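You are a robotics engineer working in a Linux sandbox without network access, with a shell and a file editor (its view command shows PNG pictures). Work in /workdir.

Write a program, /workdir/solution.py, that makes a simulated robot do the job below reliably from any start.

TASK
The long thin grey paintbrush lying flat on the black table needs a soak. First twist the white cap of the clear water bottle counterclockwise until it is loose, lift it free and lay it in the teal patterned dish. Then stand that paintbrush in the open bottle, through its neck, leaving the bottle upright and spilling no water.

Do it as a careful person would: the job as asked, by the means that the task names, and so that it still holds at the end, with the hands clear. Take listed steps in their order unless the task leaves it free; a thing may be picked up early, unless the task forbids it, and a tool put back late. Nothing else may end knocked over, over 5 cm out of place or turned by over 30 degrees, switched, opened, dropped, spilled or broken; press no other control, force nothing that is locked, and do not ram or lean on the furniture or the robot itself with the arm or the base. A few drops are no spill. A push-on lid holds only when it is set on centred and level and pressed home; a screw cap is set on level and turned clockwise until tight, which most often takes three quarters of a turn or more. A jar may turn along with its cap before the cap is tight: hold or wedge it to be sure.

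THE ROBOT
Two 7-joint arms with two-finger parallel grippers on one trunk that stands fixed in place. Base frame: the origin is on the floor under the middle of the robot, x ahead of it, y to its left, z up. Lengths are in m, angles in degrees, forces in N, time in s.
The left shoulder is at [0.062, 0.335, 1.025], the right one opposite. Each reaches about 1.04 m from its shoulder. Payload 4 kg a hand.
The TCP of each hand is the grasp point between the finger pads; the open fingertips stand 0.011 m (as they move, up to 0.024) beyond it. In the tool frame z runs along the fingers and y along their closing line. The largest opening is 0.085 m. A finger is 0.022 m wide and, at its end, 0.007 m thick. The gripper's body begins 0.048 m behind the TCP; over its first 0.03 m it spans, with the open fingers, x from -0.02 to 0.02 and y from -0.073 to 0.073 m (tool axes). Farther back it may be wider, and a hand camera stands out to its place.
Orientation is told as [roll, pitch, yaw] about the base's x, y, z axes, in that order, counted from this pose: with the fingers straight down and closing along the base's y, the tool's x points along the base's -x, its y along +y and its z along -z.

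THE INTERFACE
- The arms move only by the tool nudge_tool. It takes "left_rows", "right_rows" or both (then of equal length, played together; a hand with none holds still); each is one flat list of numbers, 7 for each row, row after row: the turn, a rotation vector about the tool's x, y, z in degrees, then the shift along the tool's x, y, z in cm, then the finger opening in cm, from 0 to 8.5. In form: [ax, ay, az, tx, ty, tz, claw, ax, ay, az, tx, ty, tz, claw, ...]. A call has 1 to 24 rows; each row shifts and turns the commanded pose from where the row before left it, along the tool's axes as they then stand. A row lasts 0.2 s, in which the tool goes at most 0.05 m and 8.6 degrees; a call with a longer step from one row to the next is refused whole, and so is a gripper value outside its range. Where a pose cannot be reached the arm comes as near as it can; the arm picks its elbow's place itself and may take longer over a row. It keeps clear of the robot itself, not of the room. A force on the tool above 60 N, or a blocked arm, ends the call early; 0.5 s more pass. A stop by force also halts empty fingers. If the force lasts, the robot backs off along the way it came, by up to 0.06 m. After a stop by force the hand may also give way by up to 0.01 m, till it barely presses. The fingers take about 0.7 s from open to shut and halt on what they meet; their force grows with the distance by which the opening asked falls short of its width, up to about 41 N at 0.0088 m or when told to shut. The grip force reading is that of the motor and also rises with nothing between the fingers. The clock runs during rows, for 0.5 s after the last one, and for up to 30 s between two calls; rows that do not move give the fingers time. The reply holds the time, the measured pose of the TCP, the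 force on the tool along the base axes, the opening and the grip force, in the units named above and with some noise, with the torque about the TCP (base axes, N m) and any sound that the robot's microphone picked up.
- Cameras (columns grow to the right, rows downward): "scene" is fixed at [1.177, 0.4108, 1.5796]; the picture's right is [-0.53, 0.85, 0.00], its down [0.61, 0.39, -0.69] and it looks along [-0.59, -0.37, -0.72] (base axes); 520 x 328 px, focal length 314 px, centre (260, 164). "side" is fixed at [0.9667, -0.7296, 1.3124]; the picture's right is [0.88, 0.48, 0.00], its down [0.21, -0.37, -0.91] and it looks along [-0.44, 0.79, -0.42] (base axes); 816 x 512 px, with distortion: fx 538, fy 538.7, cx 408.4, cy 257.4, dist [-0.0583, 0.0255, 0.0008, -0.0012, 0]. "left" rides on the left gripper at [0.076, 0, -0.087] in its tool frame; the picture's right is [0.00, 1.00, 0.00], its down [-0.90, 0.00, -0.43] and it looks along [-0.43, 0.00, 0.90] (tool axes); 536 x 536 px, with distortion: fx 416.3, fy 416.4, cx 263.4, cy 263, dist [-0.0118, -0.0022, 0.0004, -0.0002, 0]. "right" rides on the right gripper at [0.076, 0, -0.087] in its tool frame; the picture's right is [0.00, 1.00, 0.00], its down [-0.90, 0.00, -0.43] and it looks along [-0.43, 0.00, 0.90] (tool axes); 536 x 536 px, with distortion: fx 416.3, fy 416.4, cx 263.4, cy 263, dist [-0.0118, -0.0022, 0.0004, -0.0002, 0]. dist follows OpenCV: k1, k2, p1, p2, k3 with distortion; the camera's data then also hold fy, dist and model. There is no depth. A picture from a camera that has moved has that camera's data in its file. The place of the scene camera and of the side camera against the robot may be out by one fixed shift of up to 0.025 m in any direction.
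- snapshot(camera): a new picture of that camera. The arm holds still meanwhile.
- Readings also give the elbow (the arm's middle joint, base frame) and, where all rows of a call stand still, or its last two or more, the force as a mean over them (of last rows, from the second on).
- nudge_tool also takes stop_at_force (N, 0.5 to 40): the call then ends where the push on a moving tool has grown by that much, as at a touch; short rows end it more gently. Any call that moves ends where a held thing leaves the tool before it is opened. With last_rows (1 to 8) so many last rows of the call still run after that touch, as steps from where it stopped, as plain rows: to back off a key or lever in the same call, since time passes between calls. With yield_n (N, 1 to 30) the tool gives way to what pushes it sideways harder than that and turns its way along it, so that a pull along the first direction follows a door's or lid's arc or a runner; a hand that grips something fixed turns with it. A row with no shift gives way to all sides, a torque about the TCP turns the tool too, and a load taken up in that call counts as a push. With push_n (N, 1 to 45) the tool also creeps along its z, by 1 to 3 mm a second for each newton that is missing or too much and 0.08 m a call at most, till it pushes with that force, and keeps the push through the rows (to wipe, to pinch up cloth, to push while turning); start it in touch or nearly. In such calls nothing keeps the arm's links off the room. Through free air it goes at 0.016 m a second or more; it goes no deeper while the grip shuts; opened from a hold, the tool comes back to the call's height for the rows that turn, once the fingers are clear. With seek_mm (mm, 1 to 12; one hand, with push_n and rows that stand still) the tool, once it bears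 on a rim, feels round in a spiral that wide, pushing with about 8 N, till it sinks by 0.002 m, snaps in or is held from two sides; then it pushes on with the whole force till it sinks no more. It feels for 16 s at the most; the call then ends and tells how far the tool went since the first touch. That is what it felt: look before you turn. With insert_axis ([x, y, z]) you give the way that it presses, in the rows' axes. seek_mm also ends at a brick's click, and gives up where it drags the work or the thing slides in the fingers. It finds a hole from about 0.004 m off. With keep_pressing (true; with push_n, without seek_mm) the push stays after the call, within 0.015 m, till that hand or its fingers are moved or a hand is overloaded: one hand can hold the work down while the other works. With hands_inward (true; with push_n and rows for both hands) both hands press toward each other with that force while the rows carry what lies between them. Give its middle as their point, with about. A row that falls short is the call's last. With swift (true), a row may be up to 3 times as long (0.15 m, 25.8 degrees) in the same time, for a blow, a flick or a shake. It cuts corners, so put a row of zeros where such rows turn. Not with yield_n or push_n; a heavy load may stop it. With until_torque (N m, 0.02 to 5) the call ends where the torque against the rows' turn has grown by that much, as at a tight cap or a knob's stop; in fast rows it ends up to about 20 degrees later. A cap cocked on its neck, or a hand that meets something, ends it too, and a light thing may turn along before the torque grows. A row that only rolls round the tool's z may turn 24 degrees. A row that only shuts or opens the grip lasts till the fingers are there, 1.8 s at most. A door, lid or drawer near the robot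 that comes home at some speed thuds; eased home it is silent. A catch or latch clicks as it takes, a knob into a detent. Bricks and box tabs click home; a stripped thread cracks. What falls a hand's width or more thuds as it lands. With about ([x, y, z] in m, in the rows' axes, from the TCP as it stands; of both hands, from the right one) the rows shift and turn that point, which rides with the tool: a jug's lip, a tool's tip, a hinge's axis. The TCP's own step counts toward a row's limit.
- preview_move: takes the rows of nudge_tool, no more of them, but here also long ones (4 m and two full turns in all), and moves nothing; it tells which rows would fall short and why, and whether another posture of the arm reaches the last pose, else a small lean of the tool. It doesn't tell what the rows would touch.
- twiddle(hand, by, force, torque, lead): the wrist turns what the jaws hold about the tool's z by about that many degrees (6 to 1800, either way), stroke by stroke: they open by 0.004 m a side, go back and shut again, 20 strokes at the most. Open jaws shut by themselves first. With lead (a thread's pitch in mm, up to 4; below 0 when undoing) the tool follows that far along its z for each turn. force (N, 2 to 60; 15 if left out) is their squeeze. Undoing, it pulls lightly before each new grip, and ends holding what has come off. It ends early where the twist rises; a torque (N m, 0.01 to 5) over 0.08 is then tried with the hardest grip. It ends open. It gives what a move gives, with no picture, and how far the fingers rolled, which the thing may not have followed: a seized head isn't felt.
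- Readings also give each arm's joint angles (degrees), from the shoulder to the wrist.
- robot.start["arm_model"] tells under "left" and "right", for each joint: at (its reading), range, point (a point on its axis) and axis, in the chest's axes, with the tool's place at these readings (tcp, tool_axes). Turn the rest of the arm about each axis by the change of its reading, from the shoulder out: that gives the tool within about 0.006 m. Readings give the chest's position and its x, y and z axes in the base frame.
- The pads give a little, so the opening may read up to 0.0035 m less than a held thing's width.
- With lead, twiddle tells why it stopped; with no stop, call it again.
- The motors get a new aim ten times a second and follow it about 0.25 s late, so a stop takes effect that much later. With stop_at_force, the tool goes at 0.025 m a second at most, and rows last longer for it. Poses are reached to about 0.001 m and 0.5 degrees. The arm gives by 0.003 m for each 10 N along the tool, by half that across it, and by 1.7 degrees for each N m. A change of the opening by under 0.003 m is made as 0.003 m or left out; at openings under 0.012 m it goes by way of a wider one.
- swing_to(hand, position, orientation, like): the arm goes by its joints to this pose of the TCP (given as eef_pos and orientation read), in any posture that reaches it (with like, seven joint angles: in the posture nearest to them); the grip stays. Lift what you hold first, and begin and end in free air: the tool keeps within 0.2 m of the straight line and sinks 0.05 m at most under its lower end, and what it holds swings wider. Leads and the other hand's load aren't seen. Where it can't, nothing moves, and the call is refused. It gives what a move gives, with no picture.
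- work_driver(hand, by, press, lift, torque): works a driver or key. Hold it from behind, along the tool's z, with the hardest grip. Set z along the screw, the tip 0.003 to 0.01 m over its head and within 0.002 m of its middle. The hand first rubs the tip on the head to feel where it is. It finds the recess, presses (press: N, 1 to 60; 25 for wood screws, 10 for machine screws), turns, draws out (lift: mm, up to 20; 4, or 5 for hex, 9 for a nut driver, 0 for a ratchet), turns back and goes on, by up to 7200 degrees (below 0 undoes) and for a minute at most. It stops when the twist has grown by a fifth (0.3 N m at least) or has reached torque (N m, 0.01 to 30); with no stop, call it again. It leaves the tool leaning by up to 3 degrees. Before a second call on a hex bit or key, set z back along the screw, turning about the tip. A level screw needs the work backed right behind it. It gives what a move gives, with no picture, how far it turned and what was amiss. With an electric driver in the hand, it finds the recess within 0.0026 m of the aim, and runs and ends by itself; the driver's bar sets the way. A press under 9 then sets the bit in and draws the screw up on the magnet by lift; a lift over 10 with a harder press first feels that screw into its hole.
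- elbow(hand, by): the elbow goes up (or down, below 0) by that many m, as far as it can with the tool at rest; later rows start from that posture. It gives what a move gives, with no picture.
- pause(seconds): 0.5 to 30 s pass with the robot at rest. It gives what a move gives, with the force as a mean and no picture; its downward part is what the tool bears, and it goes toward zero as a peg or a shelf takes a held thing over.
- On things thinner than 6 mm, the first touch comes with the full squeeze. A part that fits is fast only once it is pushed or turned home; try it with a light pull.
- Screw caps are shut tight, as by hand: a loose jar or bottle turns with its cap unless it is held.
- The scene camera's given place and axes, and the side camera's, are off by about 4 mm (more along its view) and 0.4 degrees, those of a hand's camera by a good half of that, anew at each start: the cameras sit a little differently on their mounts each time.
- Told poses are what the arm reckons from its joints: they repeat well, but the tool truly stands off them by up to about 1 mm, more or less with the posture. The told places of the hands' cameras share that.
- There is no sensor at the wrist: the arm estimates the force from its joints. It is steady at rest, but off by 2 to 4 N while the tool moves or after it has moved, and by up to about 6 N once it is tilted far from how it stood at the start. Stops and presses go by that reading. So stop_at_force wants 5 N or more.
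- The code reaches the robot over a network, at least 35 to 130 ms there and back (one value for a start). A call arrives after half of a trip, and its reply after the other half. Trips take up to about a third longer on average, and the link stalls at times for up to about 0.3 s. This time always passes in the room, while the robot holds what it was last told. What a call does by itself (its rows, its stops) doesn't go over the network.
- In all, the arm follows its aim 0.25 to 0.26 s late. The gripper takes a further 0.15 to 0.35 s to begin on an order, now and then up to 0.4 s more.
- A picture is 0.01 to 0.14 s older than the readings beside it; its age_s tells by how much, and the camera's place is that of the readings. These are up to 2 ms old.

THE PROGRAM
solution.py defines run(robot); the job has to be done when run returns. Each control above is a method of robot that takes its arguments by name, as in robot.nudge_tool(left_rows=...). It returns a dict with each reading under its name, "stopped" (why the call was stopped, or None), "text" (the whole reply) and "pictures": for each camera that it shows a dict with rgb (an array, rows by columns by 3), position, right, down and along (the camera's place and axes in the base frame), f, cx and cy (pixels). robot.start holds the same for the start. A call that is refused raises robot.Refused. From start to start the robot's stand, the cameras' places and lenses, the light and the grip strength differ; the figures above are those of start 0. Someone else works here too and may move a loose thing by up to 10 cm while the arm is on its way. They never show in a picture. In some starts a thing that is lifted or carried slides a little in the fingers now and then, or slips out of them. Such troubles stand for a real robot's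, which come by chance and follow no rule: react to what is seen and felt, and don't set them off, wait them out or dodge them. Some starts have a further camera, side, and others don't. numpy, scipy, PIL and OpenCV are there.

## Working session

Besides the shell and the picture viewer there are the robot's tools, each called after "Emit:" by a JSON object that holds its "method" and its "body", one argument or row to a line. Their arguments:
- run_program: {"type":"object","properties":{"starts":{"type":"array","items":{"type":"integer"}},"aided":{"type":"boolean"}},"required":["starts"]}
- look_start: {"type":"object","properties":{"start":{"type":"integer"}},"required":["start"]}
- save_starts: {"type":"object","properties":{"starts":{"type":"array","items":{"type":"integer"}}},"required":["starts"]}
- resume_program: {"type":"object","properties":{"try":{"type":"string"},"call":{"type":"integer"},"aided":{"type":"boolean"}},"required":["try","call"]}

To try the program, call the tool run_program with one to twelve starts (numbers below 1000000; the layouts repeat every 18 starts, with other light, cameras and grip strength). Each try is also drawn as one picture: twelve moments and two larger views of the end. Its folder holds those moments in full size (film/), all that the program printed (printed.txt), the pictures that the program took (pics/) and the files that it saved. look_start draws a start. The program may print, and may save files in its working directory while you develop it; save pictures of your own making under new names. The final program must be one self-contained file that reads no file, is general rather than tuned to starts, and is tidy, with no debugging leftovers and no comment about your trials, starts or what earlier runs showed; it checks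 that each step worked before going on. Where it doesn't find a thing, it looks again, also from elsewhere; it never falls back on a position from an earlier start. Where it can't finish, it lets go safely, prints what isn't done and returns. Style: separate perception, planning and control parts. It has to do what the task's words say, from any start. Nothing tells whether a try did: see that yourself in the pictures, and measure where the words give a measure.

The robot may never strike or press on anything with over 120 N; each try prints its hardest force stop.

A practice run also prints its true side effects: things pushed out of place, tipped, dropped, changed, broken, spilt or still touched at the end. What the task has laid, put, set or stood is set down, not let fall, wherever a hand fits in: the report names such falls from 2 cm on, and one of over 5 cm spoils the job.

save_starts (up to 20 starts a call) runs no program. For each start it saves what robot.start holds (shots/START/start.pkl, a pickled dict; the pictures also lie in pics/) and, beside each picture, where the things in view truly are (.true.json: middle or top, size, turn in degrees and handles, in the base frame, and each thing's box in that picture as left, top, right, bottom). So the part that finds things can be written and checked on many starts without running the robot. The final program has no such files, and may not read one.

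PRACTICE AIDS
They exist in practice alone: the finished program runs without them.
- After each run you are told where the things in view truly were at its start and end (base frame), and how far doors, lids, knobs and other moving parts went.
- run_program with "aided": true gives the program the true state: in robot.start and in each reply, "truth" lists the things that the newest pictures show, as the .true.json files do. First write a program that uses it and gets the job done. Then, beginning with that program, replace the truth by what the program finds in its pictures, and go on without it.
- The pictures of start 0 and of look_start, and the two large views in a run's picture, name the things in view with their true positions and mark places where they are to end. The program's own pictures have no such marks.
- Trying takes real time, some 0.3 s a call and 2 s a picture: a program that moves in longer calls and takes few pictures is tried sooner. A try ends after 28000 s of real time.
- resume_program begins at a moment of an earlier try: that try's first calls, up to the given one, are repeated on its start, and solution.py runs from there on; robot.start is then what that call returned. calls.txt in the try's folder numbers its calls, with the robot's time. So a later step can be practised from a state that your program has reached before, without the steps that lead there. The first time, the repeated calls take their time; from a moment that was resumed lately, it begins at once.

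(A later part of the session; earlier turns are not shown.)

```bash
cd /workdir; ls; ls dev dev/src; wc -l dev/src/*; cat dev/build.sh; cat dev/src/a_head.py
```

```text
dev
pics
runs
shots
solution.py
start0
dev:
base.py
build.sh
e1.py
e2.py
e3.py
e4.py
ik1.py
ik2.py
mont.py
rec.py
src
t0.py
t1.py
t2.py
t3.py
t4.py
t5.py
v1.py
v2.py

dev/src:
a_head.py
b_see.py
c_plan.py
d_act.py
e_job.py
  127 dev/src/a_head.py
  370 dev/src/b_see.py
  268 dev/src/c_plan.py
  125 dev/src/d_act.py
  414 dev/src/e_job.py
 1304 total
#!/bin/bash
# build.sh [harness files...]  -> /workdir/solution.py
cd /workdir/dev; cat src/a_head.py src/b_see.py src/c_plan.py src/d_act.py src/e_job.py "$@" > ../solution.py
"""Unscrew a water bottle's cap, lay it in the dish and stand a paintbrush in the bottle.

The parts, in order: shapes and geometry, perception (hand cameras only), planning, control, and the job itself.
Lengths are in m and angles in degrees; places are in the base frame unless a name says otherwise.
"""
from collections import namedtuple
from itertools import combinations, product

import cv2
import numpy as np
from scipy.optimize import least_squares
from scipy.spatial.transform import Rotation

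# ----------------------------------------------------------------------------------------------------------------------
# Shapes and geometry
# ----------------------------------------------------------------------------------------------------------------------

CAP_RADIUS = 0.0141                 # of its flat top
CAP_HEIGHT = 0.039
CAPPED_HEIGHT = 0.213               # the bottle with its cap on
BOTTLE_HEIGHT = 0.185
BOTTLE_RADIUS = 0.0375
WAIST_HEIGHT = 0.080
RING_HEIGHT = 0.170                 # the pale ring round the neck
RING_RADIUS = 0.0156
DISH_SIZE = (0.205, 0.100)
DISH_FLOOR = 0.005
BRUSH_LENGTH = 0.200
BRUSH_RADIUS = 0.0055
TUFT = 0.010                        # from the brush's tip to the middle of its bristles

OPEN = 0.085
CAMERA_PLACE = np.array([0.076, 0.0, -0.087])       # in the tool frame
CAMERA_SIGHT = np.array([-0.43, 0.0, 0.903])
PAD_HALF_WIDTH = 0.013
PAD_FACE = (0.0052, -0.0300, 0.0045)                # a pad's pale edge, hand open: thickness, first and last z

FINGER_HALF_WIDTH = 0.011
SHOULDER = np.array([0.062, 0.335, 1.025])          # the left one
SHOULDER_TO_WRIST, WRIST_TO_TCP = 0.725, 0.31

UP = np.array([0.0, 0.0, 1.0])
FINGERS_DOWN = np.diag([-1.0, 1.0, -1.0])

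Pose = namedtuple("Pose", "place axes")
Brush = namedtuple("Brush", "tuft along")           # the bristles' middle, and the way from there up the handle
Dish = namedtuple("Dish", "middle along")
Hold = namedtuple("Hold", "point hang length")      # in the tool frame: the brush's gripped point, way and length to the tip
Grasp = namedtuple("Grasp", "arm pose hold heading")


class Trouble(Exception):
    """A step of the job cannot be finished."""


def norm(v):
    return float(np.linalg.norm(v))


def unit(v):
    return v / np.linalg.norm(v, axis=-1, keepdims=True)


def level(v):
    return np.array([v[0], v[1], 0.0])


def at_height(point, z):
    return np.array([point[0], point[1], z])


def heading_of(v):
    return float(np.degrees(np.arctan2(v[1], v[0])))


def towards(heading):
    a = np.radians(heading)
    return np.stack([np.cos(a), np.sin(a), np.zeros_like(a)], axis=-1)


def turn(axis, degrees):
    return cv2.Rodrigues(np.radians(degrees) * np.asarray(axis, float))[0]


def turn_between(axes_a, axes_b):
    """The rotation vector, in degrees about the first frame's axes, that leads to the second frame."""
    return np.degrees(Rotation.from_matrix(axes_a.T @ axes_b).as_rotvec())


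def angle_between(u, v):
    return float(np.degrees(np.arccos(np.clip(unit(u) @ unit(v), -1, 1))))


def tool_axes(heading, tilt):
    """Fingers lifted by `tilt` from straight down towards `heading`, closing level, the camera on top."""
    t = np.radians(tilt)
    x = np.cos(t) * towards(heading) + np.sin(t) * UP
    z = np.sin(t) * towards(heading) - np.cos(t) * UP
    return np.column_stack([x, np.cross(z, x), z])


def shifted(pose, shift):
    return Pose(pose.place + shift, pose.axes)


def fingertip(opening):
    """How far the fingertips stand beyond the TCP."""
    return 0.024 - 0.013 * (opening / OPEN) ** 2.5


def along_brush(brush, from_tip):
    return brush.tuft + brush.along * (from_tip - TUFT)


def held_brush(pose, hold):
    """Where a held brush's gripped point and tuft are."""
    grip = pose.place + pose.axes @ hold.point
    return grip, grip + pose.axes @ hold.hang * (hold.length - TUFT)


def inside_dish(dish, points):
    """How far the points lie within the dish's outline, seen from above; below zero outside it."""
    offsets = points - dish.middle
    return np.minimum(DISH_SIZE[0] / 2 - np.abs(offsets @ dish.along),
                      DISH_SIZE[1] / 2 - np.abs(offsets @ np.cross(UP, dish.along)))
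```

```bash
cd /workdir; cat dev/src/b_see.py
```

```text
# ----------------------------------------------------------------------------------------------------------------------
# Perception
# ----------------------------------------------------------------------------------------------------------------------

class View:
    """A hand camera's picture, colour balanced, with the means to go between pixels and places."""

    def __init__(self, picture, pose, opening, mount_error=np.zeros(3), laden=False):
        self.pose = pose
        self.eye = np.asarray(picture["position"], float) + pose.axes @ mount_error
        self.axes = np.array([picture["right"], picture["down"], picture["along"]], float)
        self.focal = np.array([picture["f"], picture.get("fy", picture["f"])])
        self.centre = np.array([picture["cx"], picture["cy"]])
        self.lens = np.asarray(picture.get("dist", np.zeros(5)), float)
        self.rgb = self._balanced(np.asarray(picture["rgb"], np.float32))
        self.shade = np.log(self.rgb.mean(axis=2) + 12)
        self.pale = self.rgb.min(axis=2)
        self.white = np.percentile(self.pale, 99.8)
        self.seen = self._past_fingers(opening, laden)

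    @staticmethod
    def _balanced(rgb):
        top, low = rgb.max(axis=2), rgb.min(axis=2)
        grey = rgb[(top - low < 0.3 * top) & (top > 25) & (top < 240)]
        cast = np.median(grey / grey[:, 1:2], axis=0) if len(grey) > 1000 else np.ones(3)
        balanced = np.where(rgb.min(axis=2, keepdims=True) > 235, rgb, rgb / cast)
        return cv2.GaussianBlur(balanced.astype(np.float32), (0, 0), 0.7)

    def _past_fingers(self, opening, laden):
        mask = np.ones(self.pale.shape, np.float32)
        half = opening / 2
        outline = [(0.012, half - 0.001, fingertip(opening) - 0.003), (0.012, half + 0.011, fingertip(opening) - 0.003),
                   (0.012, half - 0.001, -0.045), (0.02, half + 0.045, -0.03), (0.02, half + 0.045, -0.045)]
        bodies = [[(sign * x, side * y, z) for x, y, z in outline for sign in (-1, 1)] for side in (-1, 1)]
        if laden:
            bodies.append(list(product((-0.024, 0.012), (-half, half), (-0.024, 0.02))))
        for corners in bodies:
            pixels = self.project(self.pose.place + np.array(corners) @ self.pose.axes.T)
            cv2.fillConvexPoly(mask, cv2.convexHull(pixels.astype(np.int32)), 0)
        mask[-14:] = 0
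        return mask

    def project(self, points):
        local = (np.asarray(points) - self.eye) @ self.axes.T
        depth = np.maximum(local[..., 2], 1e-3)
        x, y = np.clip(local[..., 0] / depth, -2, 2), np.clip(local[..., 1] / depth, -2, 2)
        k1, k2, p1, p2, k3 = self.lens
        r2 = x * x + y * y
        gain = 1 + r2 * (k1 + r2 * (k2 + r2 * k3))
        bent = np.stack([x * gain + 2 * p1 * x * y + p2 * (r2 + 2 * x * x),
                         y * gain + 2 * p2 * x * y + p1 * (r2 + 2 * y * y)], axis=-1)
        return bent * self.focal + self.centre

    def rays(self, pixels):
        pixels = np.asarray(pixels, float)
        flat = ((pixels - self.centre) / self.focal).reshape(-1, 1, 2)
        straight = cv2.undistortPoints(flat, np.eye(3), self.lens).reshape(-1, 2)
        rays = np.column_stack([straight, np.ones(len(straight))]) @ self.axes
        return unit(rays).reshape(pixels.shape[:-1] + (3,))

    def on_plane(self, rays, origin, normal=UP):
        return self.eye + rays * ((origin - self.eye) @ normal / (rays @ normal))[..., None]

    def sample(self, image, points):
        """The image's values where the points appear; zero outside the picture."""
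        pixels = self.project(points).astype(np.float32)
        count = pixels.size // 2
        padded = np.resize(pixels.reshape(-1, 2), (-(-count // 512) * 512, 2)).reshape(-1, 512, 2)
        values = cv2.remap(image, padded, None, cv2.INTER_LINEAR)
        return values.reshape((-1,) + image.shape[2:])[:count].reshape(pixels.shape[:-1] + image.shape[2:])

    def shows(self, points):
        return self.sample(self.seen, points) > 0.99

    def level_grid(self, z, step):
        """Points `step` apart on the level plane at height z, over what the picture covers of it."""
        rows, columns = self.pale.shape
        rays = self.rays([(0, 0), (columns, 0), (0, rows), (columns, rows)])
        rays[:, 2] = np.minimum(rays[:, 2], -0.4)
        corners = self.on_plane(rays, z * UP)
        xs, ys = (np.arange(corners[:, i].min(), corners[:, i].max(), step) for i in (0, 1))
        return np.stack(np.meshgrid(xs, ys, [z], indexing="ij"), axis=-1)[:, :, 0]


def meeting_point(eyes, rays):
    """The point nearest to the given sight lines, and its largest distance from one of them."""
    across = [np.eye(3) - np.outer(ray, ray) for ray in rays]
    point = np.linalg.lstsq(sum(across), sum(m @ eye for m, eye in zip(across, eyes)), rcond=None)[0]
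    return point, max(norm(m @ (point - eye)) for m, eye in zip(across, eyes))


def measure_mount_error(views):
    """How far a camera sits from its told place, in the tool frame, by where its own open pads appear."""
    thickness, first, last = PAD_FACE
    inner, outer, gap = OPEN / 2, OPEN / 2 + thickness, 0.0005
    zs, ys = np.linspace(first + 0.002, last - 0.002, 10), np.linspace(inner + 0.001, outer - 0.001, 4)
    edges = [([(inner, z) for z in zs], (-gap, 0), 2.0), ([(outer, z) for z in zs], (gap, 0), 0.5),
             ([(y, first) for y in ys], (0, -gap), 1.0), ([(y, last) for y in ys], (0, gap), 0.5)]

    def contrast(errors):
        total = 0
        for view, side, (points, outward, weight) in product(views, (-1, 1), edges):
            shades = []
            for way in (-1, 1):
                y, z = (np.array(points) + way * np.array(outward)).T
                local = np.column_stack([np.full(len(y), PAD_HALF_WIDTH), side * y, z]) - errors[:, None]
                shades.append(view.sample(view.shade, view.pose.place + local @ view.pose.axes.T))
            total += weight * np.tanh(np.maximum(shades[0] - shades[1], 0) / 0.5).mean(axis=1)
        return total

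    best = np.zeros(3)
    for spacing, count in ((0.0007, 10), (0.0002, 4)):
        errors = best + spacing * np.array(list(product(range(-count, count + 1), repeat=3)))
        best = errors[np.argmax(contrast(errors))]
    return best


def white_blobs(view):
    """Compact white patches: (pixel of the largest circle inside, its radius, the patch's pixels)."""
    white = (view.pale > 0.72 * view.white) & (view.pale > 0.84 * view.rgb.max(axis=2))
    white = cv2.morphologyEx((white & (view.seen > 0)).astype(np.uint8), cv2.MORPH_OPEN,
                             cv2.getStructuringElement(cv2.MORPH_ELLIPSE, (9, 9)))
    depth = cv2.distanceTransform(white, cv2.DIST_L2, cv2.DIST_MASK_PRECISE)
    count, labels = cv2.connectedComponents(white)
    for label in range(1, count):
        rows, columns = np.nonzero(labels == label)
        inmost = np.argmax(depth[rows, columns])
        radius = float(depth[rows[inmost], columns[inmost]])
        if len(rows) < 2.2 * np.pi * radius ** 2:
            yield np.array([columns[inmost], rows[inmost]], float), radius, np.column_stack([columns, rows])


def spot_caps(view, lowest, highest):
    """Rough places, judged by size, of whatever could be the cap's top between two heights; the roundest first."""
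    found = []
    for pixel, radius, pixels in white_blobs(view):
        ray = view.rays(pixel)
        place = view.eye + ray * CAP_RADIUS * view.focal[0] / (radius * (ray @ view.axes[2]))
        if lowest < place[2] < highest:
            found.append((len(pixels) / radius ** 2, place))
    return [place for _, place in sorted(found, key=lambda item: item[0])]


def loose_caps(view, table):
    """Whatever could be the cap, standing or lying on the table: its middle and the heading of its longer side."""
    for _, _, pixels in white_blobs(view):
        points = view.on_plane(view.rays(pixels), (table + 0.025) * UP)
        spread, ways = np.linalg.eigh(np.cov(points[:, :2].T))
        width, length = 3.8 * np.sqrt(spread)
        if 0.022 < width < 0.042 and length < 0.058:
            yield points.mean(axis=0), heading_of(ways[:, 1])


def rim_points(view, middle, radius, reach, ridge):
    """Points on the edge of a level white disc, or on the crest of a pale ring, that lies near `middle`."""
    spokes = towards(np.arange(0, 360, 6.0))
    radii = radius + np.arange(-reach, reach, 0.0001)
    points = middle + spokes[:, None] * radii[:, None]

    def pale(offset):
        return np.log(view.sample(view.pale, points + spokes[:, None] * offset) + 20)

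    if ridge:
        rise = (pale(-0.0012) - pale(-0.0024), pale(0.0012) - pale(0.0024))
        strength = np.minimum(*rise) + (rise[0] + rise[1]) / 4
    else:
        strength = pale(-0.0006) - pale(0.0006)
    peak = np.argmax(strength, axis=1)
    spoke = np.arange(len(spokes))
    good = (strength[spoke, peak] > 0.08) & (peak > 0) & (peak < len(radii) - 1) & view.shows(points[spoke, peak])
    return points[spoke, peak][good]


def fit_circle(view, guess, radius, ridge=False):
    """Fit a level circle at the guess's height. Gives its middle, its radius and the share of its rim that shows."""
    middle, size, share = np.array(guess, float), radius, 0.0
    for reach in (0.005, 0.003, 0.0015):
        rim = rim_points(view, middle, size, reach, ridge)
        if len(rim) < 12:
            return middle, size, 0.0
        fit = least_squares(lambda p: np.linalg.norm(rim[:, :2] - p[:2], axis=1) - p[2], [*middle[:2], size],
                            loss="cauchy", f_scale=0.0004, x_scale=0.001)
        middle, size = at_height(fit.x, guess[2]), fit.x[2]
        share = np.sum(np.abs(fit.fun) < 0.0007) / 60
    return middle, size, share


def cap_near(view, top, within):
    """The middle of the cap's top, if the picture shows it within that distance of `top`. Its size tells how far."""
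    for pixel, _, _ in white_blobs(view):
        guess = view.on_plane(view.rays(pixel), top)
        if norm(guess - top) < within:
            middle, radius, share = fit_circle(view, guess, CAP_RADIUS)
            middle = view.eye + (middle - view.eye) * CAP_RADIUS / radius
            if share > 0.55 and norm(middle - top) < within:
                return middle
    return None


def ring_crest(view, middles):
    """How much paler than both its sides the neck's ring would be, spoke by spoke, about each of the middles."""
    spokes = towards(np.arange(0, 360, 15.0))
    inside, crest, outside = (np.log(view.sample(view.pale, middles[..., None, :] + spokes * (RING_RADIUS + d)) + 20)
                              for d in (-0.0035, 0, 0.0032))
    return crest - np.maximum(inside, outside)


def find_ring(view, near, within):
    """The middle of the open neck's ring, at the height of `near` and at most `within` from it."""
    steps = np.arange(-within, within + 1e-6, 0.0015)
    middles = near + np.array([(x, y, 0) for x in steps for y in steps])
    middles = middles[view.shows(middles)]
    if not len(middles):
        return None
    score = np.clip(ring_crest(view, middles) / 0.2, -0.5, 1).mean(axis=1)
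    middle, radius, share = fit_circle(view, middles[np.argmax(score)], RING_RADIUS, ridge=True)
    good = score.max() > 0.5 and share > 0.45 and abs(radius - RING_RADIUS) < 0.0015
    return middle if good else None


def handle_in_neck(view, ring):
    """Whether something dark and as wide as the handle hides a piece of the ring's far side."""
    spokes = np.arange(-180, 180, 3.0)
    pale = np.log(view.sample(view.pale, ring + RING_RADIUS * towards(heading_of(ring - view.eye) + spokes)) + 20)
    far_side = np.convolve(pale[np.abs(spokes) < 70], np.ones(5) / 5, "valid")
    return far_side.min() < np.percentile(pale, 35) - 0.6


def dish_votes(view, table):
    """A grid on the table, 3 mm apart, and for each point 1 on the dish's pattern, -1 off it and 0 where unseen."""
    red, green, blue = np.moveaxis(view.rgb, 2, 0)
    teal = (red < 0.72 * blue) & (red < 0.8 * green) & (blue > 0.92 * green) & (blue > 70)
    lines = red > 1.15 * cv2.GaussianBlur(red, (0, 0), 0.006 * view.focal[0] / (view.eye[2] - table)) + 8
    grid = view.level_grid(table + 0.008, 0.001)
    seen = view.sample(view.seen, grid)
    weight = cv2.blur(seen, (25, 25)) + 1e-3

    def nearby(image):
        return cv2.blur(view.sample(image.astype(np.float32), grid) * seen, (25, 25)) / weight

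    pattern = (nearby(teal) > 0.25) & (nearby(lines) > 0.12)
    return grid[::3, ::3], (np.where(pattern, 1.0, -1.0) * seen)[::3, ::3].astype(np.float32)


def find_dish(view, table):
    """The teal and white dish: the oblong of its size that covers most of that pattern and least else."""
    grid, votes = dish_votes(view, table)
    offsets = 0.003 * np.stack(np.mgrid[-40:41, -40:41, :1], axis=-1)[:, :, 0]
    best = (0.0, None)
    for heading in range(-90, 90, 4):
        oblong = inside_dish(Dish(np.zeros(3), towards(heading)), offsets) > 0
        cover = cv2.filter2D(votes, -1, (oblong / oblong.sum()).astype(np.float32), borderType=cv2.BORDER_CONSTANT)
        if cover.max() > best[0]:
            middle = grid[np.unravel_index(np.argmax(cover), cover.shape)]
            best = (cover.max(), Dish(at_height(middle, table + DISH_FLOOR), towards(heading)))
    return best[1] if best[0] > 0.35 else None


def dish_unmoved(view, dish):
    """Whether what shows of the dish, and of the table round it, agrees with where it was last seen."""
    grid, votes = dish_votes(view, dish.middle[2] - DISH_FLOOR)
    depth = inside_dish(dish, grid)
    within, around = votes[depth > 0.012], votes[(depth < -0.018) & (depth > -0.04)]
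    return np.sum(within > 0) > 5 * np.sum(within < 0) and np.sum(around < 0) > 10 * np.sum(around > 0)


def tan_patches(view, origin, normal):
    """Middles, on a plane, of the bristle-coloured patches that are about as large as the brush's tuft."""
    red, green, blue = np.moveaxis(view.rgb, 2, 0)
    depth, hue = (red - blue) / (red + 1), (green - blue) / np.maximum(red - blue, 1)
    tan = (depth > 0.2) & (depth < 0.58) & (hue > 0.42) & (hue < 0.95) & (red > 55) & (view.seen > 0)
    tan = cv2.morphologyEx(tan.astype(np.uint8), cv2.MORPH_OPEN, np.ones((3, 3), np.uint8))
    _, _, stats, middles = cv2.connectedComponentsWithStats(tan)
    for pixels, middle in zip(stats[1:, cv2.CC_STAT_AREA], middles[1:]):
        place = view.on_plane(view.rays(middle), origin, normal)
        distance = (place - view.eye) @ view.axes[2]
        if distance > 0 and 30e-6 < pixels * (distance / view.focal[0]) ** 2 < 420e-6:
            yield place


def shaft_evidence(view, tuft, ways, normal):
    """For each way from a tuft: how well a ferrule and a dark handle show along it, and the way that they truly run."""
    stations = 0.022 + 0.02 * np.arange(8)
    lengthwise = stations[:, None] + np.linspace(-0.008, 0.008, 7)
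    sideways = np.arange(-22, 23) * 0.0005
    across = np.cross(normal, ways)
    spine = tuft + ways[:, None, None] * lengthwise[..., None]
    points = spine[:, :, :, None] + across[:, None, None, None] * sideways[:, None]
    seen = view.shows(points[:, :, ::3, ::11]).all(axis=(2, 3))
    profile = view.sample(view.shade, points)
    slope = np.abs(np.median(profile[..., 3:] - profile[..., :-3], axis=2))
    one_side, other_side = slope[..., 6:17], slope[..., 25:36]
    edges = np.minimum(one_side.max(axis=2), other_side.max(axis=2))
    colour = view.sample(view.rgb, points[:, :, ::3, 16:29:3]).mean(axis=(2, 3))
    grey = np.ptp(colour, axis=2) < 0.3 * colour.max(axis=2) + 6
    dark = (colour.mean(axis=2) < 0.58 * view.white) | (stations < 0.045)
    marks = np.tanh(edges / 0.2) * grey * dark * seen
    shifts = (one_side.argmax(axis=2) + other_side.argmax(axis=2) - 10) * 0.00025
    lean = (marks * shifts) @ stations / (marks @ stations ** 2 + 1e-9)
    return marks.sum(axis=1) / np.maximum(seen.sum(axis=1), 4), unit(ways + across * lean[:, None])


def find_brush(view, z):
    """The brush, taken as lying level at height z."""
    best = (0.7, None)
    for tuft in tan_patches(view, z * UP, UP):
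        score, ways = shaft_evidence(view, tuft, towards(np.arange(0, 360, 1.0)), UP)
        way = ways[np.argmax(score)]
        for _ in range(2):
            score, (way,) = shaft_evidence(view, tuft, way[None], UP)
        if score[0] > best[0]:
            best = (score[0], Brush(tuft, way))
    return best[1]


def brush_in_space(views, brushes):
    """The brush's true line, from how it appears in two pictures taken from either side of it."""
    rays = [unit(brush.tuft - view.eye) for view, brush in zip(views, brushes)]
    tuft, miss = meeting_point([view.eye for view in views], rays)
    along = unit(np.cross(*(np.cross(ray, brush.along) for ray, brush in zip(rays, brushes))))
    return Brush(tuft, along * np.sign(along @ brushes[0].along)) if miss < 0.003 else None


def handle_overrun(view, brush):
    """From a close picture: how far the handle ends beyond where `brush` says; None if it does not lie there."""
    stations, sideways = np.arange(0.13, BRUSH_LENGTH + 0.03, 0.001), np.arange(-32, 33) * 0.0005
    points = along_brush(brush, stations[:, None, None]) + unit(np.cross(UP, brush.along)) * sideways[:, None]
    slope = np.gradient(cv2.GaussianBlur(view.sample(view.shade, points), (0, 0), 1.0), axis=1)
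    slope *= view.shows(points)
    usual = np.median(slope[(stations > 0.145) & (stations < 0.185)], axis=0)
    middle = np.argmax(np.convolve(np.abs(usual), np.ones(19), "same"))
    if abs(sideways[middle]) > 0.0055:
        return None
    span = slice(middle - 8, middle + 9)
    likeness = slope[:, span] @ usual[span] / (np.linalg.norm(slope[:, span], axis=1) * norm(usual[span]) + 1e-6)
    overrun = stations[np.argmax(np.cumsum(likeness - 0.45))] + 0.003 - BRUSH_LENGTH
    striped = min(usual[span].max(), -usual[span].min()) > 0.03
    return overrun if striped and abs(overrun) < 0.01 else None


def hanging_tufts(view, grip, expected):
    """Sight lines to what could be the tuft of a brush held at `grip`, each with its likelihood."""
    shaft = unit(grip - expected)
    normal = unit(np.cross(shaft, np.cross(view.eye - expected, shaft)))
    found = []
    for tuft in tan_patches(view, expected, normal):
        if norm(tuft - expected) < 0.08:
            ways = np.array([turn(normal, a) @ unit(grip - tuft) for a in np.arange(-4, 4.1, 1.0)])
            found.append((shaft_evidence(view, tuft, ways, normal)[0].max(), unit(tuft - view.eye)))
    return [(score, ray) for score, ray in found if score > 0.3]


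def tuft_in_space(views, grip, expected):
    """Where the held brush's tuft is, from the best pair of pictures that agree on it."""
    sights = [(view.eye, ray, score) for view in views for score, ray in hanging_tufts(view, grip, expected)]
    best = (0.0, None)
    for (eye_a, ray_a, score_a), (eye_b, ray_b, score_b) in combinations(sights, 2):
        if angle_between(ray_a, ray_b) > 20 and norm(eye_a - eye_b) > 0.05:
            tuft, miss = meeting_point([eye_a, eye_b], [ray_a, ray_b])
            if miss < 0.002 and norm(tuft - grip) < BRUSH_LENGTH and score_a + score_b > best[0]:
                best = (score_a + score_b, tuft)
    return best[1]


def tuft_in_neck(view, grip, expected, ring):
    """Whether the tuft shows where it should, and there it is within the ring."""
    places = [view.on_plane(ray, expected) for _, ray in hanging_tufts(view, grip, expected)]
    return any(norm(level(place - ring)) < 0.011 for place in places)
```

```bash
cd /workdir; cat dev/src/c_plan.py; cat dev/src/d_act.py
```

```text
# ----------------------------------------------------------------------------------------------------------------------
# Planning
# ----------------------------------------------------------------------------------------------------------------------

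Pace = namedtuple("Pace", "step turn")              # the most that one row goes
BRISK, STEADY, SLOW, CREEP = Pace(0.04, 7.0), Pace(0.02, 5.0), Pace(0.01, 3.0), Pace(0.003, 2.0)

TRAVEL_HEIGHT = CAPPED_HEIGHT + 0.035               # of the TCP over the table, clear of all that stands there
CAP_GRIP_DEPTH = 0.012                              # of the TCP under the cap's top
CAP_OPENING, BRUSH_OPENING = 0.055, 0.024
THREAD_PITCH = 0.004


class Arm:
    """One arm's kinematics."""

    def __init__(self, name, readings):
        model = readings["arm_model"][name]
        chest, axes = np.array(readings["chest position"]), np.array(readings["chest axes"]).T
        self.name, self.side = name, 1 if name == "left" else -1
        self.shoulder = SHOULDER * [1, self.side, 1]
        self.model_joints = np.array(model["at"])
        self.model_tool = Pose(chest + axes @ model["tcp"], axes @ np.array(model["tool_axes"]).T)
        self.hinges = list(zip(unit(np.array(model["axis"])) @ axes.T, chest + np.array(model["point"]) @ axes.T))
        self.lowest, self.highest = (np.array(model["range"]) + [5, -5]).T
        self.lowest[3] = 20

    def bearing(self, point):
        return heading_of(point - self.shoulder)

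    def _to_wrist(self, pose):
        return pose.place - WRIST_TO_TCP * pose.axes[:, 2] - self.shoulder

    def near_enough(self, pose):
        return norm(self._to_wrist(pose)) < SHOULDER_TO_WRIST

    def _relaxed(self, pose):
        """Roughly the posture for a pose with the elbow up and no twist in the arm."""
        wrist = self._to_wrist(pose)
        elbow = 2 * np.degrees(np.arccos(norm(wrist) / SHOULDER_TO_WRIST))
        upper_arm = angle_between(wrist, UP) - 0.4 * elbow
        return np.array([heading_of(wrist), upper_arm, 0, elbow, 0,
                         angle_between(pose.axes[:, 2], UP) - upper_arm - elbow, 0])

    def _tool(self, joints):
        """The tool's pose at these joint angles, and how it moves with each of them."""
        turned, moved, hinges = np.eye(3), np.zeros(3), []
        for (axis, point), angle in zip(self.hinges, joints - self.model_joints):
            hinges.append((turned @ axis, turned @ point + moved))
            step = turn(axis, angle)
            turned, moved = turned @ step, moved + turned @ (point - step @ point)
        pose = Pose(turned @ self.model_tool.place + moved, turned @ self.model_tool.axes)
        axes, points = np.array(hinges).swapaxes(0, 1)
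        return pose, np.vstack([np.cross(axes, pose.place - points).T, 0.3 * axes.T])

    def posture(self, pose, near=None):
        """Joint angles for a pose, near the given ones or else near a relaxed posture; None if it is out of reach."""
        if not self.near_enough(pose):
            return None
        joints = np.clip(self._relaxed(pose) if near is None else near, self.lowest, self.highest)
        for _ in range(40):
            now, jacobian = self._tool(joints)
            miss = np.r_[pose.place - now.place, 0.3 * now.axes @ np.radians(turn_between(now.axes, pose.axes))]
            if norm(miss) < 0.0005:
                return joints
            step = np.degrees(jacobian.T @ np.linalg.solve(jacobian @ jacobian.T + 1e-4 * np.eye(6), miss))
            joints = np.clip(joints + step * min(1, 15 / np.abs(step).max()), self.lowest, self.highest)
        return None

    def reaches(self, *poses):
        return all(self.posture(pose) is not None for pose in poses)

    def follow(self, poses, joints):
        """The joint angles after going through the poses; None if the arm cannot keep to them."""
        for pose in poses[2:-1:3] + poses[-1:]:
            joints = self.posture(pose, joints)
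            if joints is None:
                break
        return joints


def path(start, goal, pace, long_way=False):
    """Poses along a straight line, the fingers swinging the short way while the hand rolls about them."""
    swing = angle_between(start.axes[:, 2], goal.axes[:, 2])
    hinge = unit(np.cross(start.axes[:, 2], goal.axes[:, 2])) if swing > 0.001 else UP
    roll = turn_between(turn(hinge, swing) @ start.axes, goal.axes)[2]
    if long_way:
        roll -= np.copysign(360, roll)
    count = int(max(norm(goal.place - start.place) / pace.step, np.hypot(swing, roll) / pace.turn)) + 1
    return [Pose(start.place + t * (goal.place - start.place), turn(hinge, t * swing) @ start.axes @ turn(UP, t * roll))
            for t in np.arange(1, count + 1) / count]


def route(arm, joints, start, goal, pace, adjust=lambda pose: pose):
    """A path that rolls the way the wrist allows, with the joint angles at its end: None if neither way does."""
    ways = [[adjust(pose) for pose in path(start, goal, pace, long_way)] for long_way in (False, True)]
    for poses in ways if angle_between(start.axes[:, 1], goal.axes[:, 1]) > 30 else ways[:1]:
        end = arm.follow(poses, joints)
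        if end is not None:
            return poses, end
    return ways[0], None


def backed(pose, z):
    """The pose drawn back along its fingers, which point downward, till it is at height z."""
    return shifted(pose, pose.axes[:, 2] * (z - pose.place[2]) / pose.axes[2, 2])


def rest_pose(arm):
    return Pose(arm.shoulder + [0.45, 0.02 * arm.side, 0.13], tool_axes(0, 30))


def lookouts(arm):
    """High poses from which the hand's camera covers, between them, its side and the middle of the work top."""
    for ahead, aside, tilt in ((0.66, 0.2, 30), (0.66, 0.0, 30), (0.62, 0.45, 30), (0.76, 0.3, 45), (0.76, 0.05, 45)):
        place = np.array([ahead, arm.side * aside, arm.shoulder[2] + 0.13])
        yield Pose(place, tool_axes(arm.bearing(place), tilt))


def camera_over(target, height, heading, tilt, above_centre=0):
    """The pose whose camera is `height` over the target and shows it that many degrees above the picture's centre."""
    axes = tool_axes(heading, tilt)
    sight = axes @ turn([0, 1, 0], above_centre) @ CAMERA_SIGHT
    return Pose(target + sight * height / sight[2] - axes @ CAMERA_PLACE, axes)


def first_reachable(arm, poses, purpose):
    for pose in poses:
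        if arm.reaches(pose):
            return pose
    raise Trouble(f"the {arm.name} hand cannot reach far enough to {purpose}")


def viewpoint(arm, target, height, above_centre=0):
    poses = (camera_over(target, height, arm.bearing(target), tilt, above_centre) for tilt in (28, 36, 44, 52, 60))
    return first_reachable(arm, poses, "look")


def side_views(arm, ring):
    """Poses that show the neck and what hangs over it; all but the first leave room for the other hand to come down."""
    poses = (camera_over(ring + 0.04 * UP, 0.126, arm.bearing(ring) - arm.side * aside, 80)
             for aside in (5, 55, 40, 68, 30))
    return [pose for pose in poses if arm.reaches(pose)]


def clear_of_bottle(pose, opening, foot):
    """Whether the hand, as a row of balls, stays off the bottle at this pose and on its way there along the fingers."""
    half = opening / 2
    balls = np.array([(0, 0, -0.1, 0.045), (0, 0, -0.15, 0.05), (0, 0, -0.2, 0.055), (0.076, 0, -0.095, 0.032)]
                     + [(0, side * y, z, radius) for side in (-1, 1) for y, z, radius in
                        ((half + 0.001, 0.012, 0.013), (half + 0.008, -0.02, 0.019), (half / 2 + 0.028, -0.055, 0.024))])
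    middles = pose.place + (balls[:, :3] - np.arange(0, 0.2, 0.02)[:, None, None] * UP) @ pose.axes.T - foot
    undersides = middles[..., 2] - 0.7 * balls[:, 3]
    outline = np.interp(undersides, [0.135, RING_HEIGHT, BOTTLE_HEIGHT + 0.01, BOTTLE_HEIGHT + 0.02],
                        [BOTTLE_RADIUS, 0.018, 0.018, -0.1])
    return bool(np.all(np.linalg.norm(middles[..., :2], axis=-1) > outline + balls[:, 3] + 0.004))


def bottle_approach(arm, foot):
    """A level hand's way to the bottle's waist: high up, waiting, near and round it."""
    for aside in (5, 15, 25, 35):
        heading = arm.bearing(foot) - arm.side * aside
        grip = Pose(foot + WAIST_HEIGHT * UP, tool_axes(heading, 88))
        waiting, near = shifted(grip, 0.05 * UP - 0.16 * grip.axes[:, 2]), shifted(grip, -0.08 * grip.axes[:, 2])
        high = Pose(waiting.place + 0.19 * UP, tool_axes(heading, 68))
        if arm.reaches(high, waiting, grip, *path(high, waiting, BRISK)):
            return high, waiting, near, grip
    raise Trouble("the bottle is out of reach")


def cap_stroke(arm, top):
    """Poses that turn the cap counterclockwise about its own axis and rise with its thread."""
    for tilt, span in ((32, 100), (38, 100), (44, 100), (44, 70), (52, 70), (52, 50)):
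        poses = [Pose(top + (THREAD_PITCH * angle / 360 - CAP_GRIP_DEPTH) * UP,
                      tool_axes(arm.bearing(top) - span / 2 + angle, tilt)) for angle in np.linspace(0, span, 17)]
        if arm.reaches(shifted(poses[0], 0.06 * UP), shifted(poses[-1], 0.06 * UP)):
            return poses
    raise Trouble("the cap is out of reach")


def cap_laying(arm, spot, foot, tilt):
    """The pose at which the cap, held as it came off, stands on the spot."""
    place = spot + (CAP_HEIGHT - CAP_GRIP_DEPTH) * UP
    poses = (Pose(place, tool_axes(arm.bearing(spot) + aside, tilt + more))
             for more in (0, 10, 20) for aside in (10, -15, 35, -40))
    return first_reachable(arm, (pose for pose in poses if clear_of_bottle(pose, CAP_OPENING, foot)), "lay the cap")


def cap_grasp(arm, middle, heading, table, foot, dish):
    """A pose round a loose cap: square to it if can be, with the fingers clear of the dish's rim."""
    def awkwardness(pose):
        askew = (heading_of(pose.axes[:, 1]) - heading + 45) % 90 - 45
        fingers = middle + np.outer([-1, 1], pose.axes[:, 1]) * (CAP_OPENING / 2 + 0.003)
        on_rim = np.maximum(0.014 - np.abs(inside_dish(dish, fingers) - 0.003), 0).sum()
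        return abs(askew) + 5000 * on_rim + angle_between(pose.axes[:, 2], -UP)

    choices = (tool_axes(arm.bearing(middle) + aside, tilt) for tilt in (15, 25, 35, 45) for aside in range(-60, 61, 8))
    poses = (Pose(at_height(middle, table + 0.019) - 0.014 * axes[:, 2], axes) for axes in choices)
    usable = (pose for pose in sorted(poses, key=awkwardness) if clear_of_bottle(pose, CAP_OPENING, foot))
    return first_reachable(arm, usable, "pick up the cap")


def hanging_pose(hold, heading, tip):
    """The pose at which the held brush hangs straight down with its tip at `tip`, the fingers along `heading`."""
    forward = unit(UP - hold.hang * hold.hang[2])
    in_tool = np.array([hold.hang, forward, np.cross(hold.hang, forward)])
    axes = np.column_stack([-UP, towards(heading), np.cross(-UP, towards(heading))]) @ in_tool
    return Pose(tip - axes @ (hold.point + hold.hang * hold.length), axes)


def standing_pose(hold, heading, foot):
    """As deep as the brush can be put into the bottle: to the bottom, or till the fingers are just over the mouth."""
    pose = hanging_pose(hold, heading, foot + 0.002 * UP)
    corners = np.array([(x, 0, z) for x in (-FINGER_HALF_WIDTH, FINGER_HALF_WIDTH) for z in (-0.006, fingertip(0))])
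    underside = pose.place[2] + (corners @ pose.axes[2]).min()
    return shifted(pose, max(0, foot[2] + BOTTLE_HEIGHT + 0.002 - underside) * UP)


def tip_kept_over(hold, z):
    """A rule for poses that raises them till the held brush's tip is at height z at least."""
    def raised(pose):
        tip = pose.place + pose.axes @ (hold.point + hold.hang * hold.length)
        return shifted(pose, max(0, z - tip[2]) * UP)

    return raised


def brush_grip(brush, from_end, flip, pitch, lean):
    """The fingertips round the handle, pitched towards the tuft and leaning about the brush, and the hold they get."""
    across = unit(np.cross(UP, brush.along))
    down = np.cross(across, brush.along)
    square = np.column_stack([-flip * brush.along, np.cross(down, -flip * brush.along), down])
    axes = turn(brush.along, lean) @ turn(across, pitch) @ square
    tuftward, downward = -brush.along @ axes, down @ axes
    x = 0.8 * FINGER_HALF_WIDTH * np.clip(downward[0] / 0.5, -1, 1)
    lowest = FINGER_HALF_WIDTH * abs(downward[0]) + fingertip(0) * downward[2]
    point = np.array([x, 0, (lowest - BRUSH_RADIUS - x * downward[0]) / downward[2]])
    length = BRUSH_LENGTH - from_end
    return Pose(along_brush(brush, length) - axes @ point, axes), Hold(point, tuftward, length)


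def brush_grasp(arms, brush, foot, failed):
    """The plainest grasp of the handle's end from which an arm can go on to stand the brush in the bottle."""
    def awkwardness(choice):
        arm, from_end, flip, pitch, lean = choice
        far = norm(level(along_brush(brush, BRUSH_LENGTH) - arm.shoulder))
        return abs(pitch - 2) / 12 + (lean / 6) ** 2 + 250 * from_end - flip / 4 + 3 * far

    clear_height = foot[2] + BOTTLE_HEIGHT + 0.025
    choices = product(arms, (0.012, 0.022, 0.034), (1, -1), range(-20, 50, 10), (0, 5, -5, 10, -10, 15, -15))
    for arm, *grip in sorted(choices, key=awkwardness):
        pose, hold = brush_grip(brush, *grip)
        if any(norm(pose.place + pose.axes @ hold.point - place) < 0.007 for place in failed):
            continue
        if not arm.near_enough(pose) or not clear_of_bottle(pose, BRUSH_OPENING, foot):
            continue
        above, rest = backed(pose, foot[2] + TRAVEL_HEIGHT), rest_pose(arm)
        joints = route(arm, arm.posture(rest), rest, above, BRISK)[1]
        if joints is None or arm.posture(pose, joints) is None:
            continue
        for heading in arm.bearing(foot) - arm.side * np.array([24, 5, 40]):
            over = hanging_pose(hold, heading, at_height(foot, clear_height))
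            end = route(arm, joints, above, over, BRISK, tip_kept_over(hold, clear_height))[1]
            if end is not None and arm.posture(standing_pose(hold, heading, foot), end) is not None:
                return Grasp(arm, pose, hold, heading)
    raise Trouble("no hand can get at the end of the brush's handle")


# ----------------------------------------------------------------------------------------------------------------------
# Control
# ----------------------------------------------------------------------------------------------------------------------

TOUCH_FORCE = 6
ROWS_PER_CALL = 24


class Link:
    """The way to the robot. It keeps the latest readings and notices when a held thing is lost."""

    def __init__(self, robot):
        self.robot, self.readings, self.held_widths = robot, dict(robot.start), {}

    def call(self, control, **arguments):
        try:
            reply = getattr(self.robot, control)(**arguments)
        except self.robot.Refused as refusal:
            raise Trouble(f"a move was refused ({refusal})") from refusal
        self.readings.update(reply)
        stop = reply["stopped"] or ""
        for name, width in list(self.held_widths.items()):
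            if self.readings[f"{name}_opening"] < width / 2 or ("left the tool" in stop and f"{name} hand" in stop):
                del self.held_widths[name]
                raise Trouble(f"what the {name} hand held has slipped out")
        return reply


class Hand:
    """One arm with its gripper and camera."""

    def __init__(self, link, name):
        self.link, self.name, self.arm = link, name, Arm(name, link.readings)
        self.asked_opening = OPEN
        self.mount_error = np.zeros(3)

    def read(self, quantity):
        return np.array(self.link.readings[f"{self.name}_{quantity}"])

    @property
    def pose(self):
        axes = Rotation.from_euler("xyz", self.read("orientation"), degrees=True).as_matrix() @ FINGERS_DOWN
        return Pose(self.read("eef_pos"), axes)

    @property
    def laden(self):
        return self.name in self.link.held_widths

    def is_at(self, pose):
        return norm(self.pose.place - pose.place) < 0.005 and norm(turn_between(self.pose.axes, pose.axes)) < 2.5

    def look(self):
        picture = self.link.call("snapshot", camera=self.name)["pictures"][self.name]
        return View(picture, self.pose, float(self.read("opening")), self.mount_error, self.laden)

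    def get_ready(self):
        """Take a relaxed posture at the rest pose, and find out on the way how the camera sits."""
        views = [self.look()]
        self.swing(rest_pose(self.arm))
        self.mount_error = measure_mount_error(views + [self.look()])

    def swing(self, goal):
        joints = self.arm.posture(goal)
        orientation = Rotation.from_matrix(goal.axes @ FINGERS_DOWN).as_euler("xyz", degrees=True)
        self.link.call("swing_to", hand=self.name, position=goal.place.tolist(), orientation=orientation.tolist(),
                       **({} if joints is None else {"like": joints.tolist()}))

    def follow(self, poses, **guard):
        """Go through the poses, a row for each. Tells whether the guard's touch ended the move."""
        rows = [[*turn_between(a.axes, b.axes), *(100 * (b.place - a.place) @ a.axes), 100 * self.asked_opening]
                for a, b in zip([self.pose] + poses, poses)]
        for first in range(0, len(rows), ROWS_PER_CALL):
            numbers = np.ravel(rows[first:first + ROWS_PER_CALL]).tolist()
            stop = self.link.call("nudge_tool", **{f"{self.name}_rows": numbers}, **guard)["stopped"]
            if stop and not guard:
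                raise Trouble(f"the {self.name} hand was stopped on its way")
            if stop:
                return True
        return False

    def go(self, goal, pace, **options):
        """Go towards a pose, as near as the arm comes."""
        self.follow(route(self.arm, self.read("joint angles"), self.pose, goal, pace, **options)[0])

    def move(self, goal, pace=BRISK):
        """Go to a pose, and make sure of having come there."""
        for _ in range(2):
            self.go(goal, pace)
            if self.is_at(goal):
                return
        raise Trouble(f"the {self.name} hand did not get where it was sent")

    def rise(self, height, pace=STEADY):
        self.go(shifted(self.pose, height * UP), pace)

    def feel_down(self, goal, expected, pace=CREEP):
        """Creep down to a pose or to a touch. One more than `expected` short of it counts only if it holds when tried
        again. Gives how far short the hand is."""
        for _ in range(4):
            start = self.pose
            touched = self.follow(path(start, goal, pace), stop_at_force=TOUCH_FORCE)
            short = self.pose.place[2] - goal.place[2]
            if not touched or short < expected or start.place[2] - self.pose.place[2] < 0.002:
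                break
        return short

    def pull_up(self, height):
        """Rise a little against whatever holds the hand back, and let both arms settle."""
        goal = shifted(self.pose, height * UP)
        self.follow(path(self.pose, goal, CREEP) + [goal] * 3)

    def open(self, opening=OPEN):
        self.link.held_widths.pop(self.name, None)
        self.asked_opening = opening
        self.follow([self.pose])

    def grip(self, narrowest, widest):
        """Shut the fingers. Tells whether they hold something of the right width."""
        self.open(0.0)
        width = float(self.read("opening"))
        if narrowest < width < widest:
            self.link.held_widths[self.name] = width
        return self.laden
```

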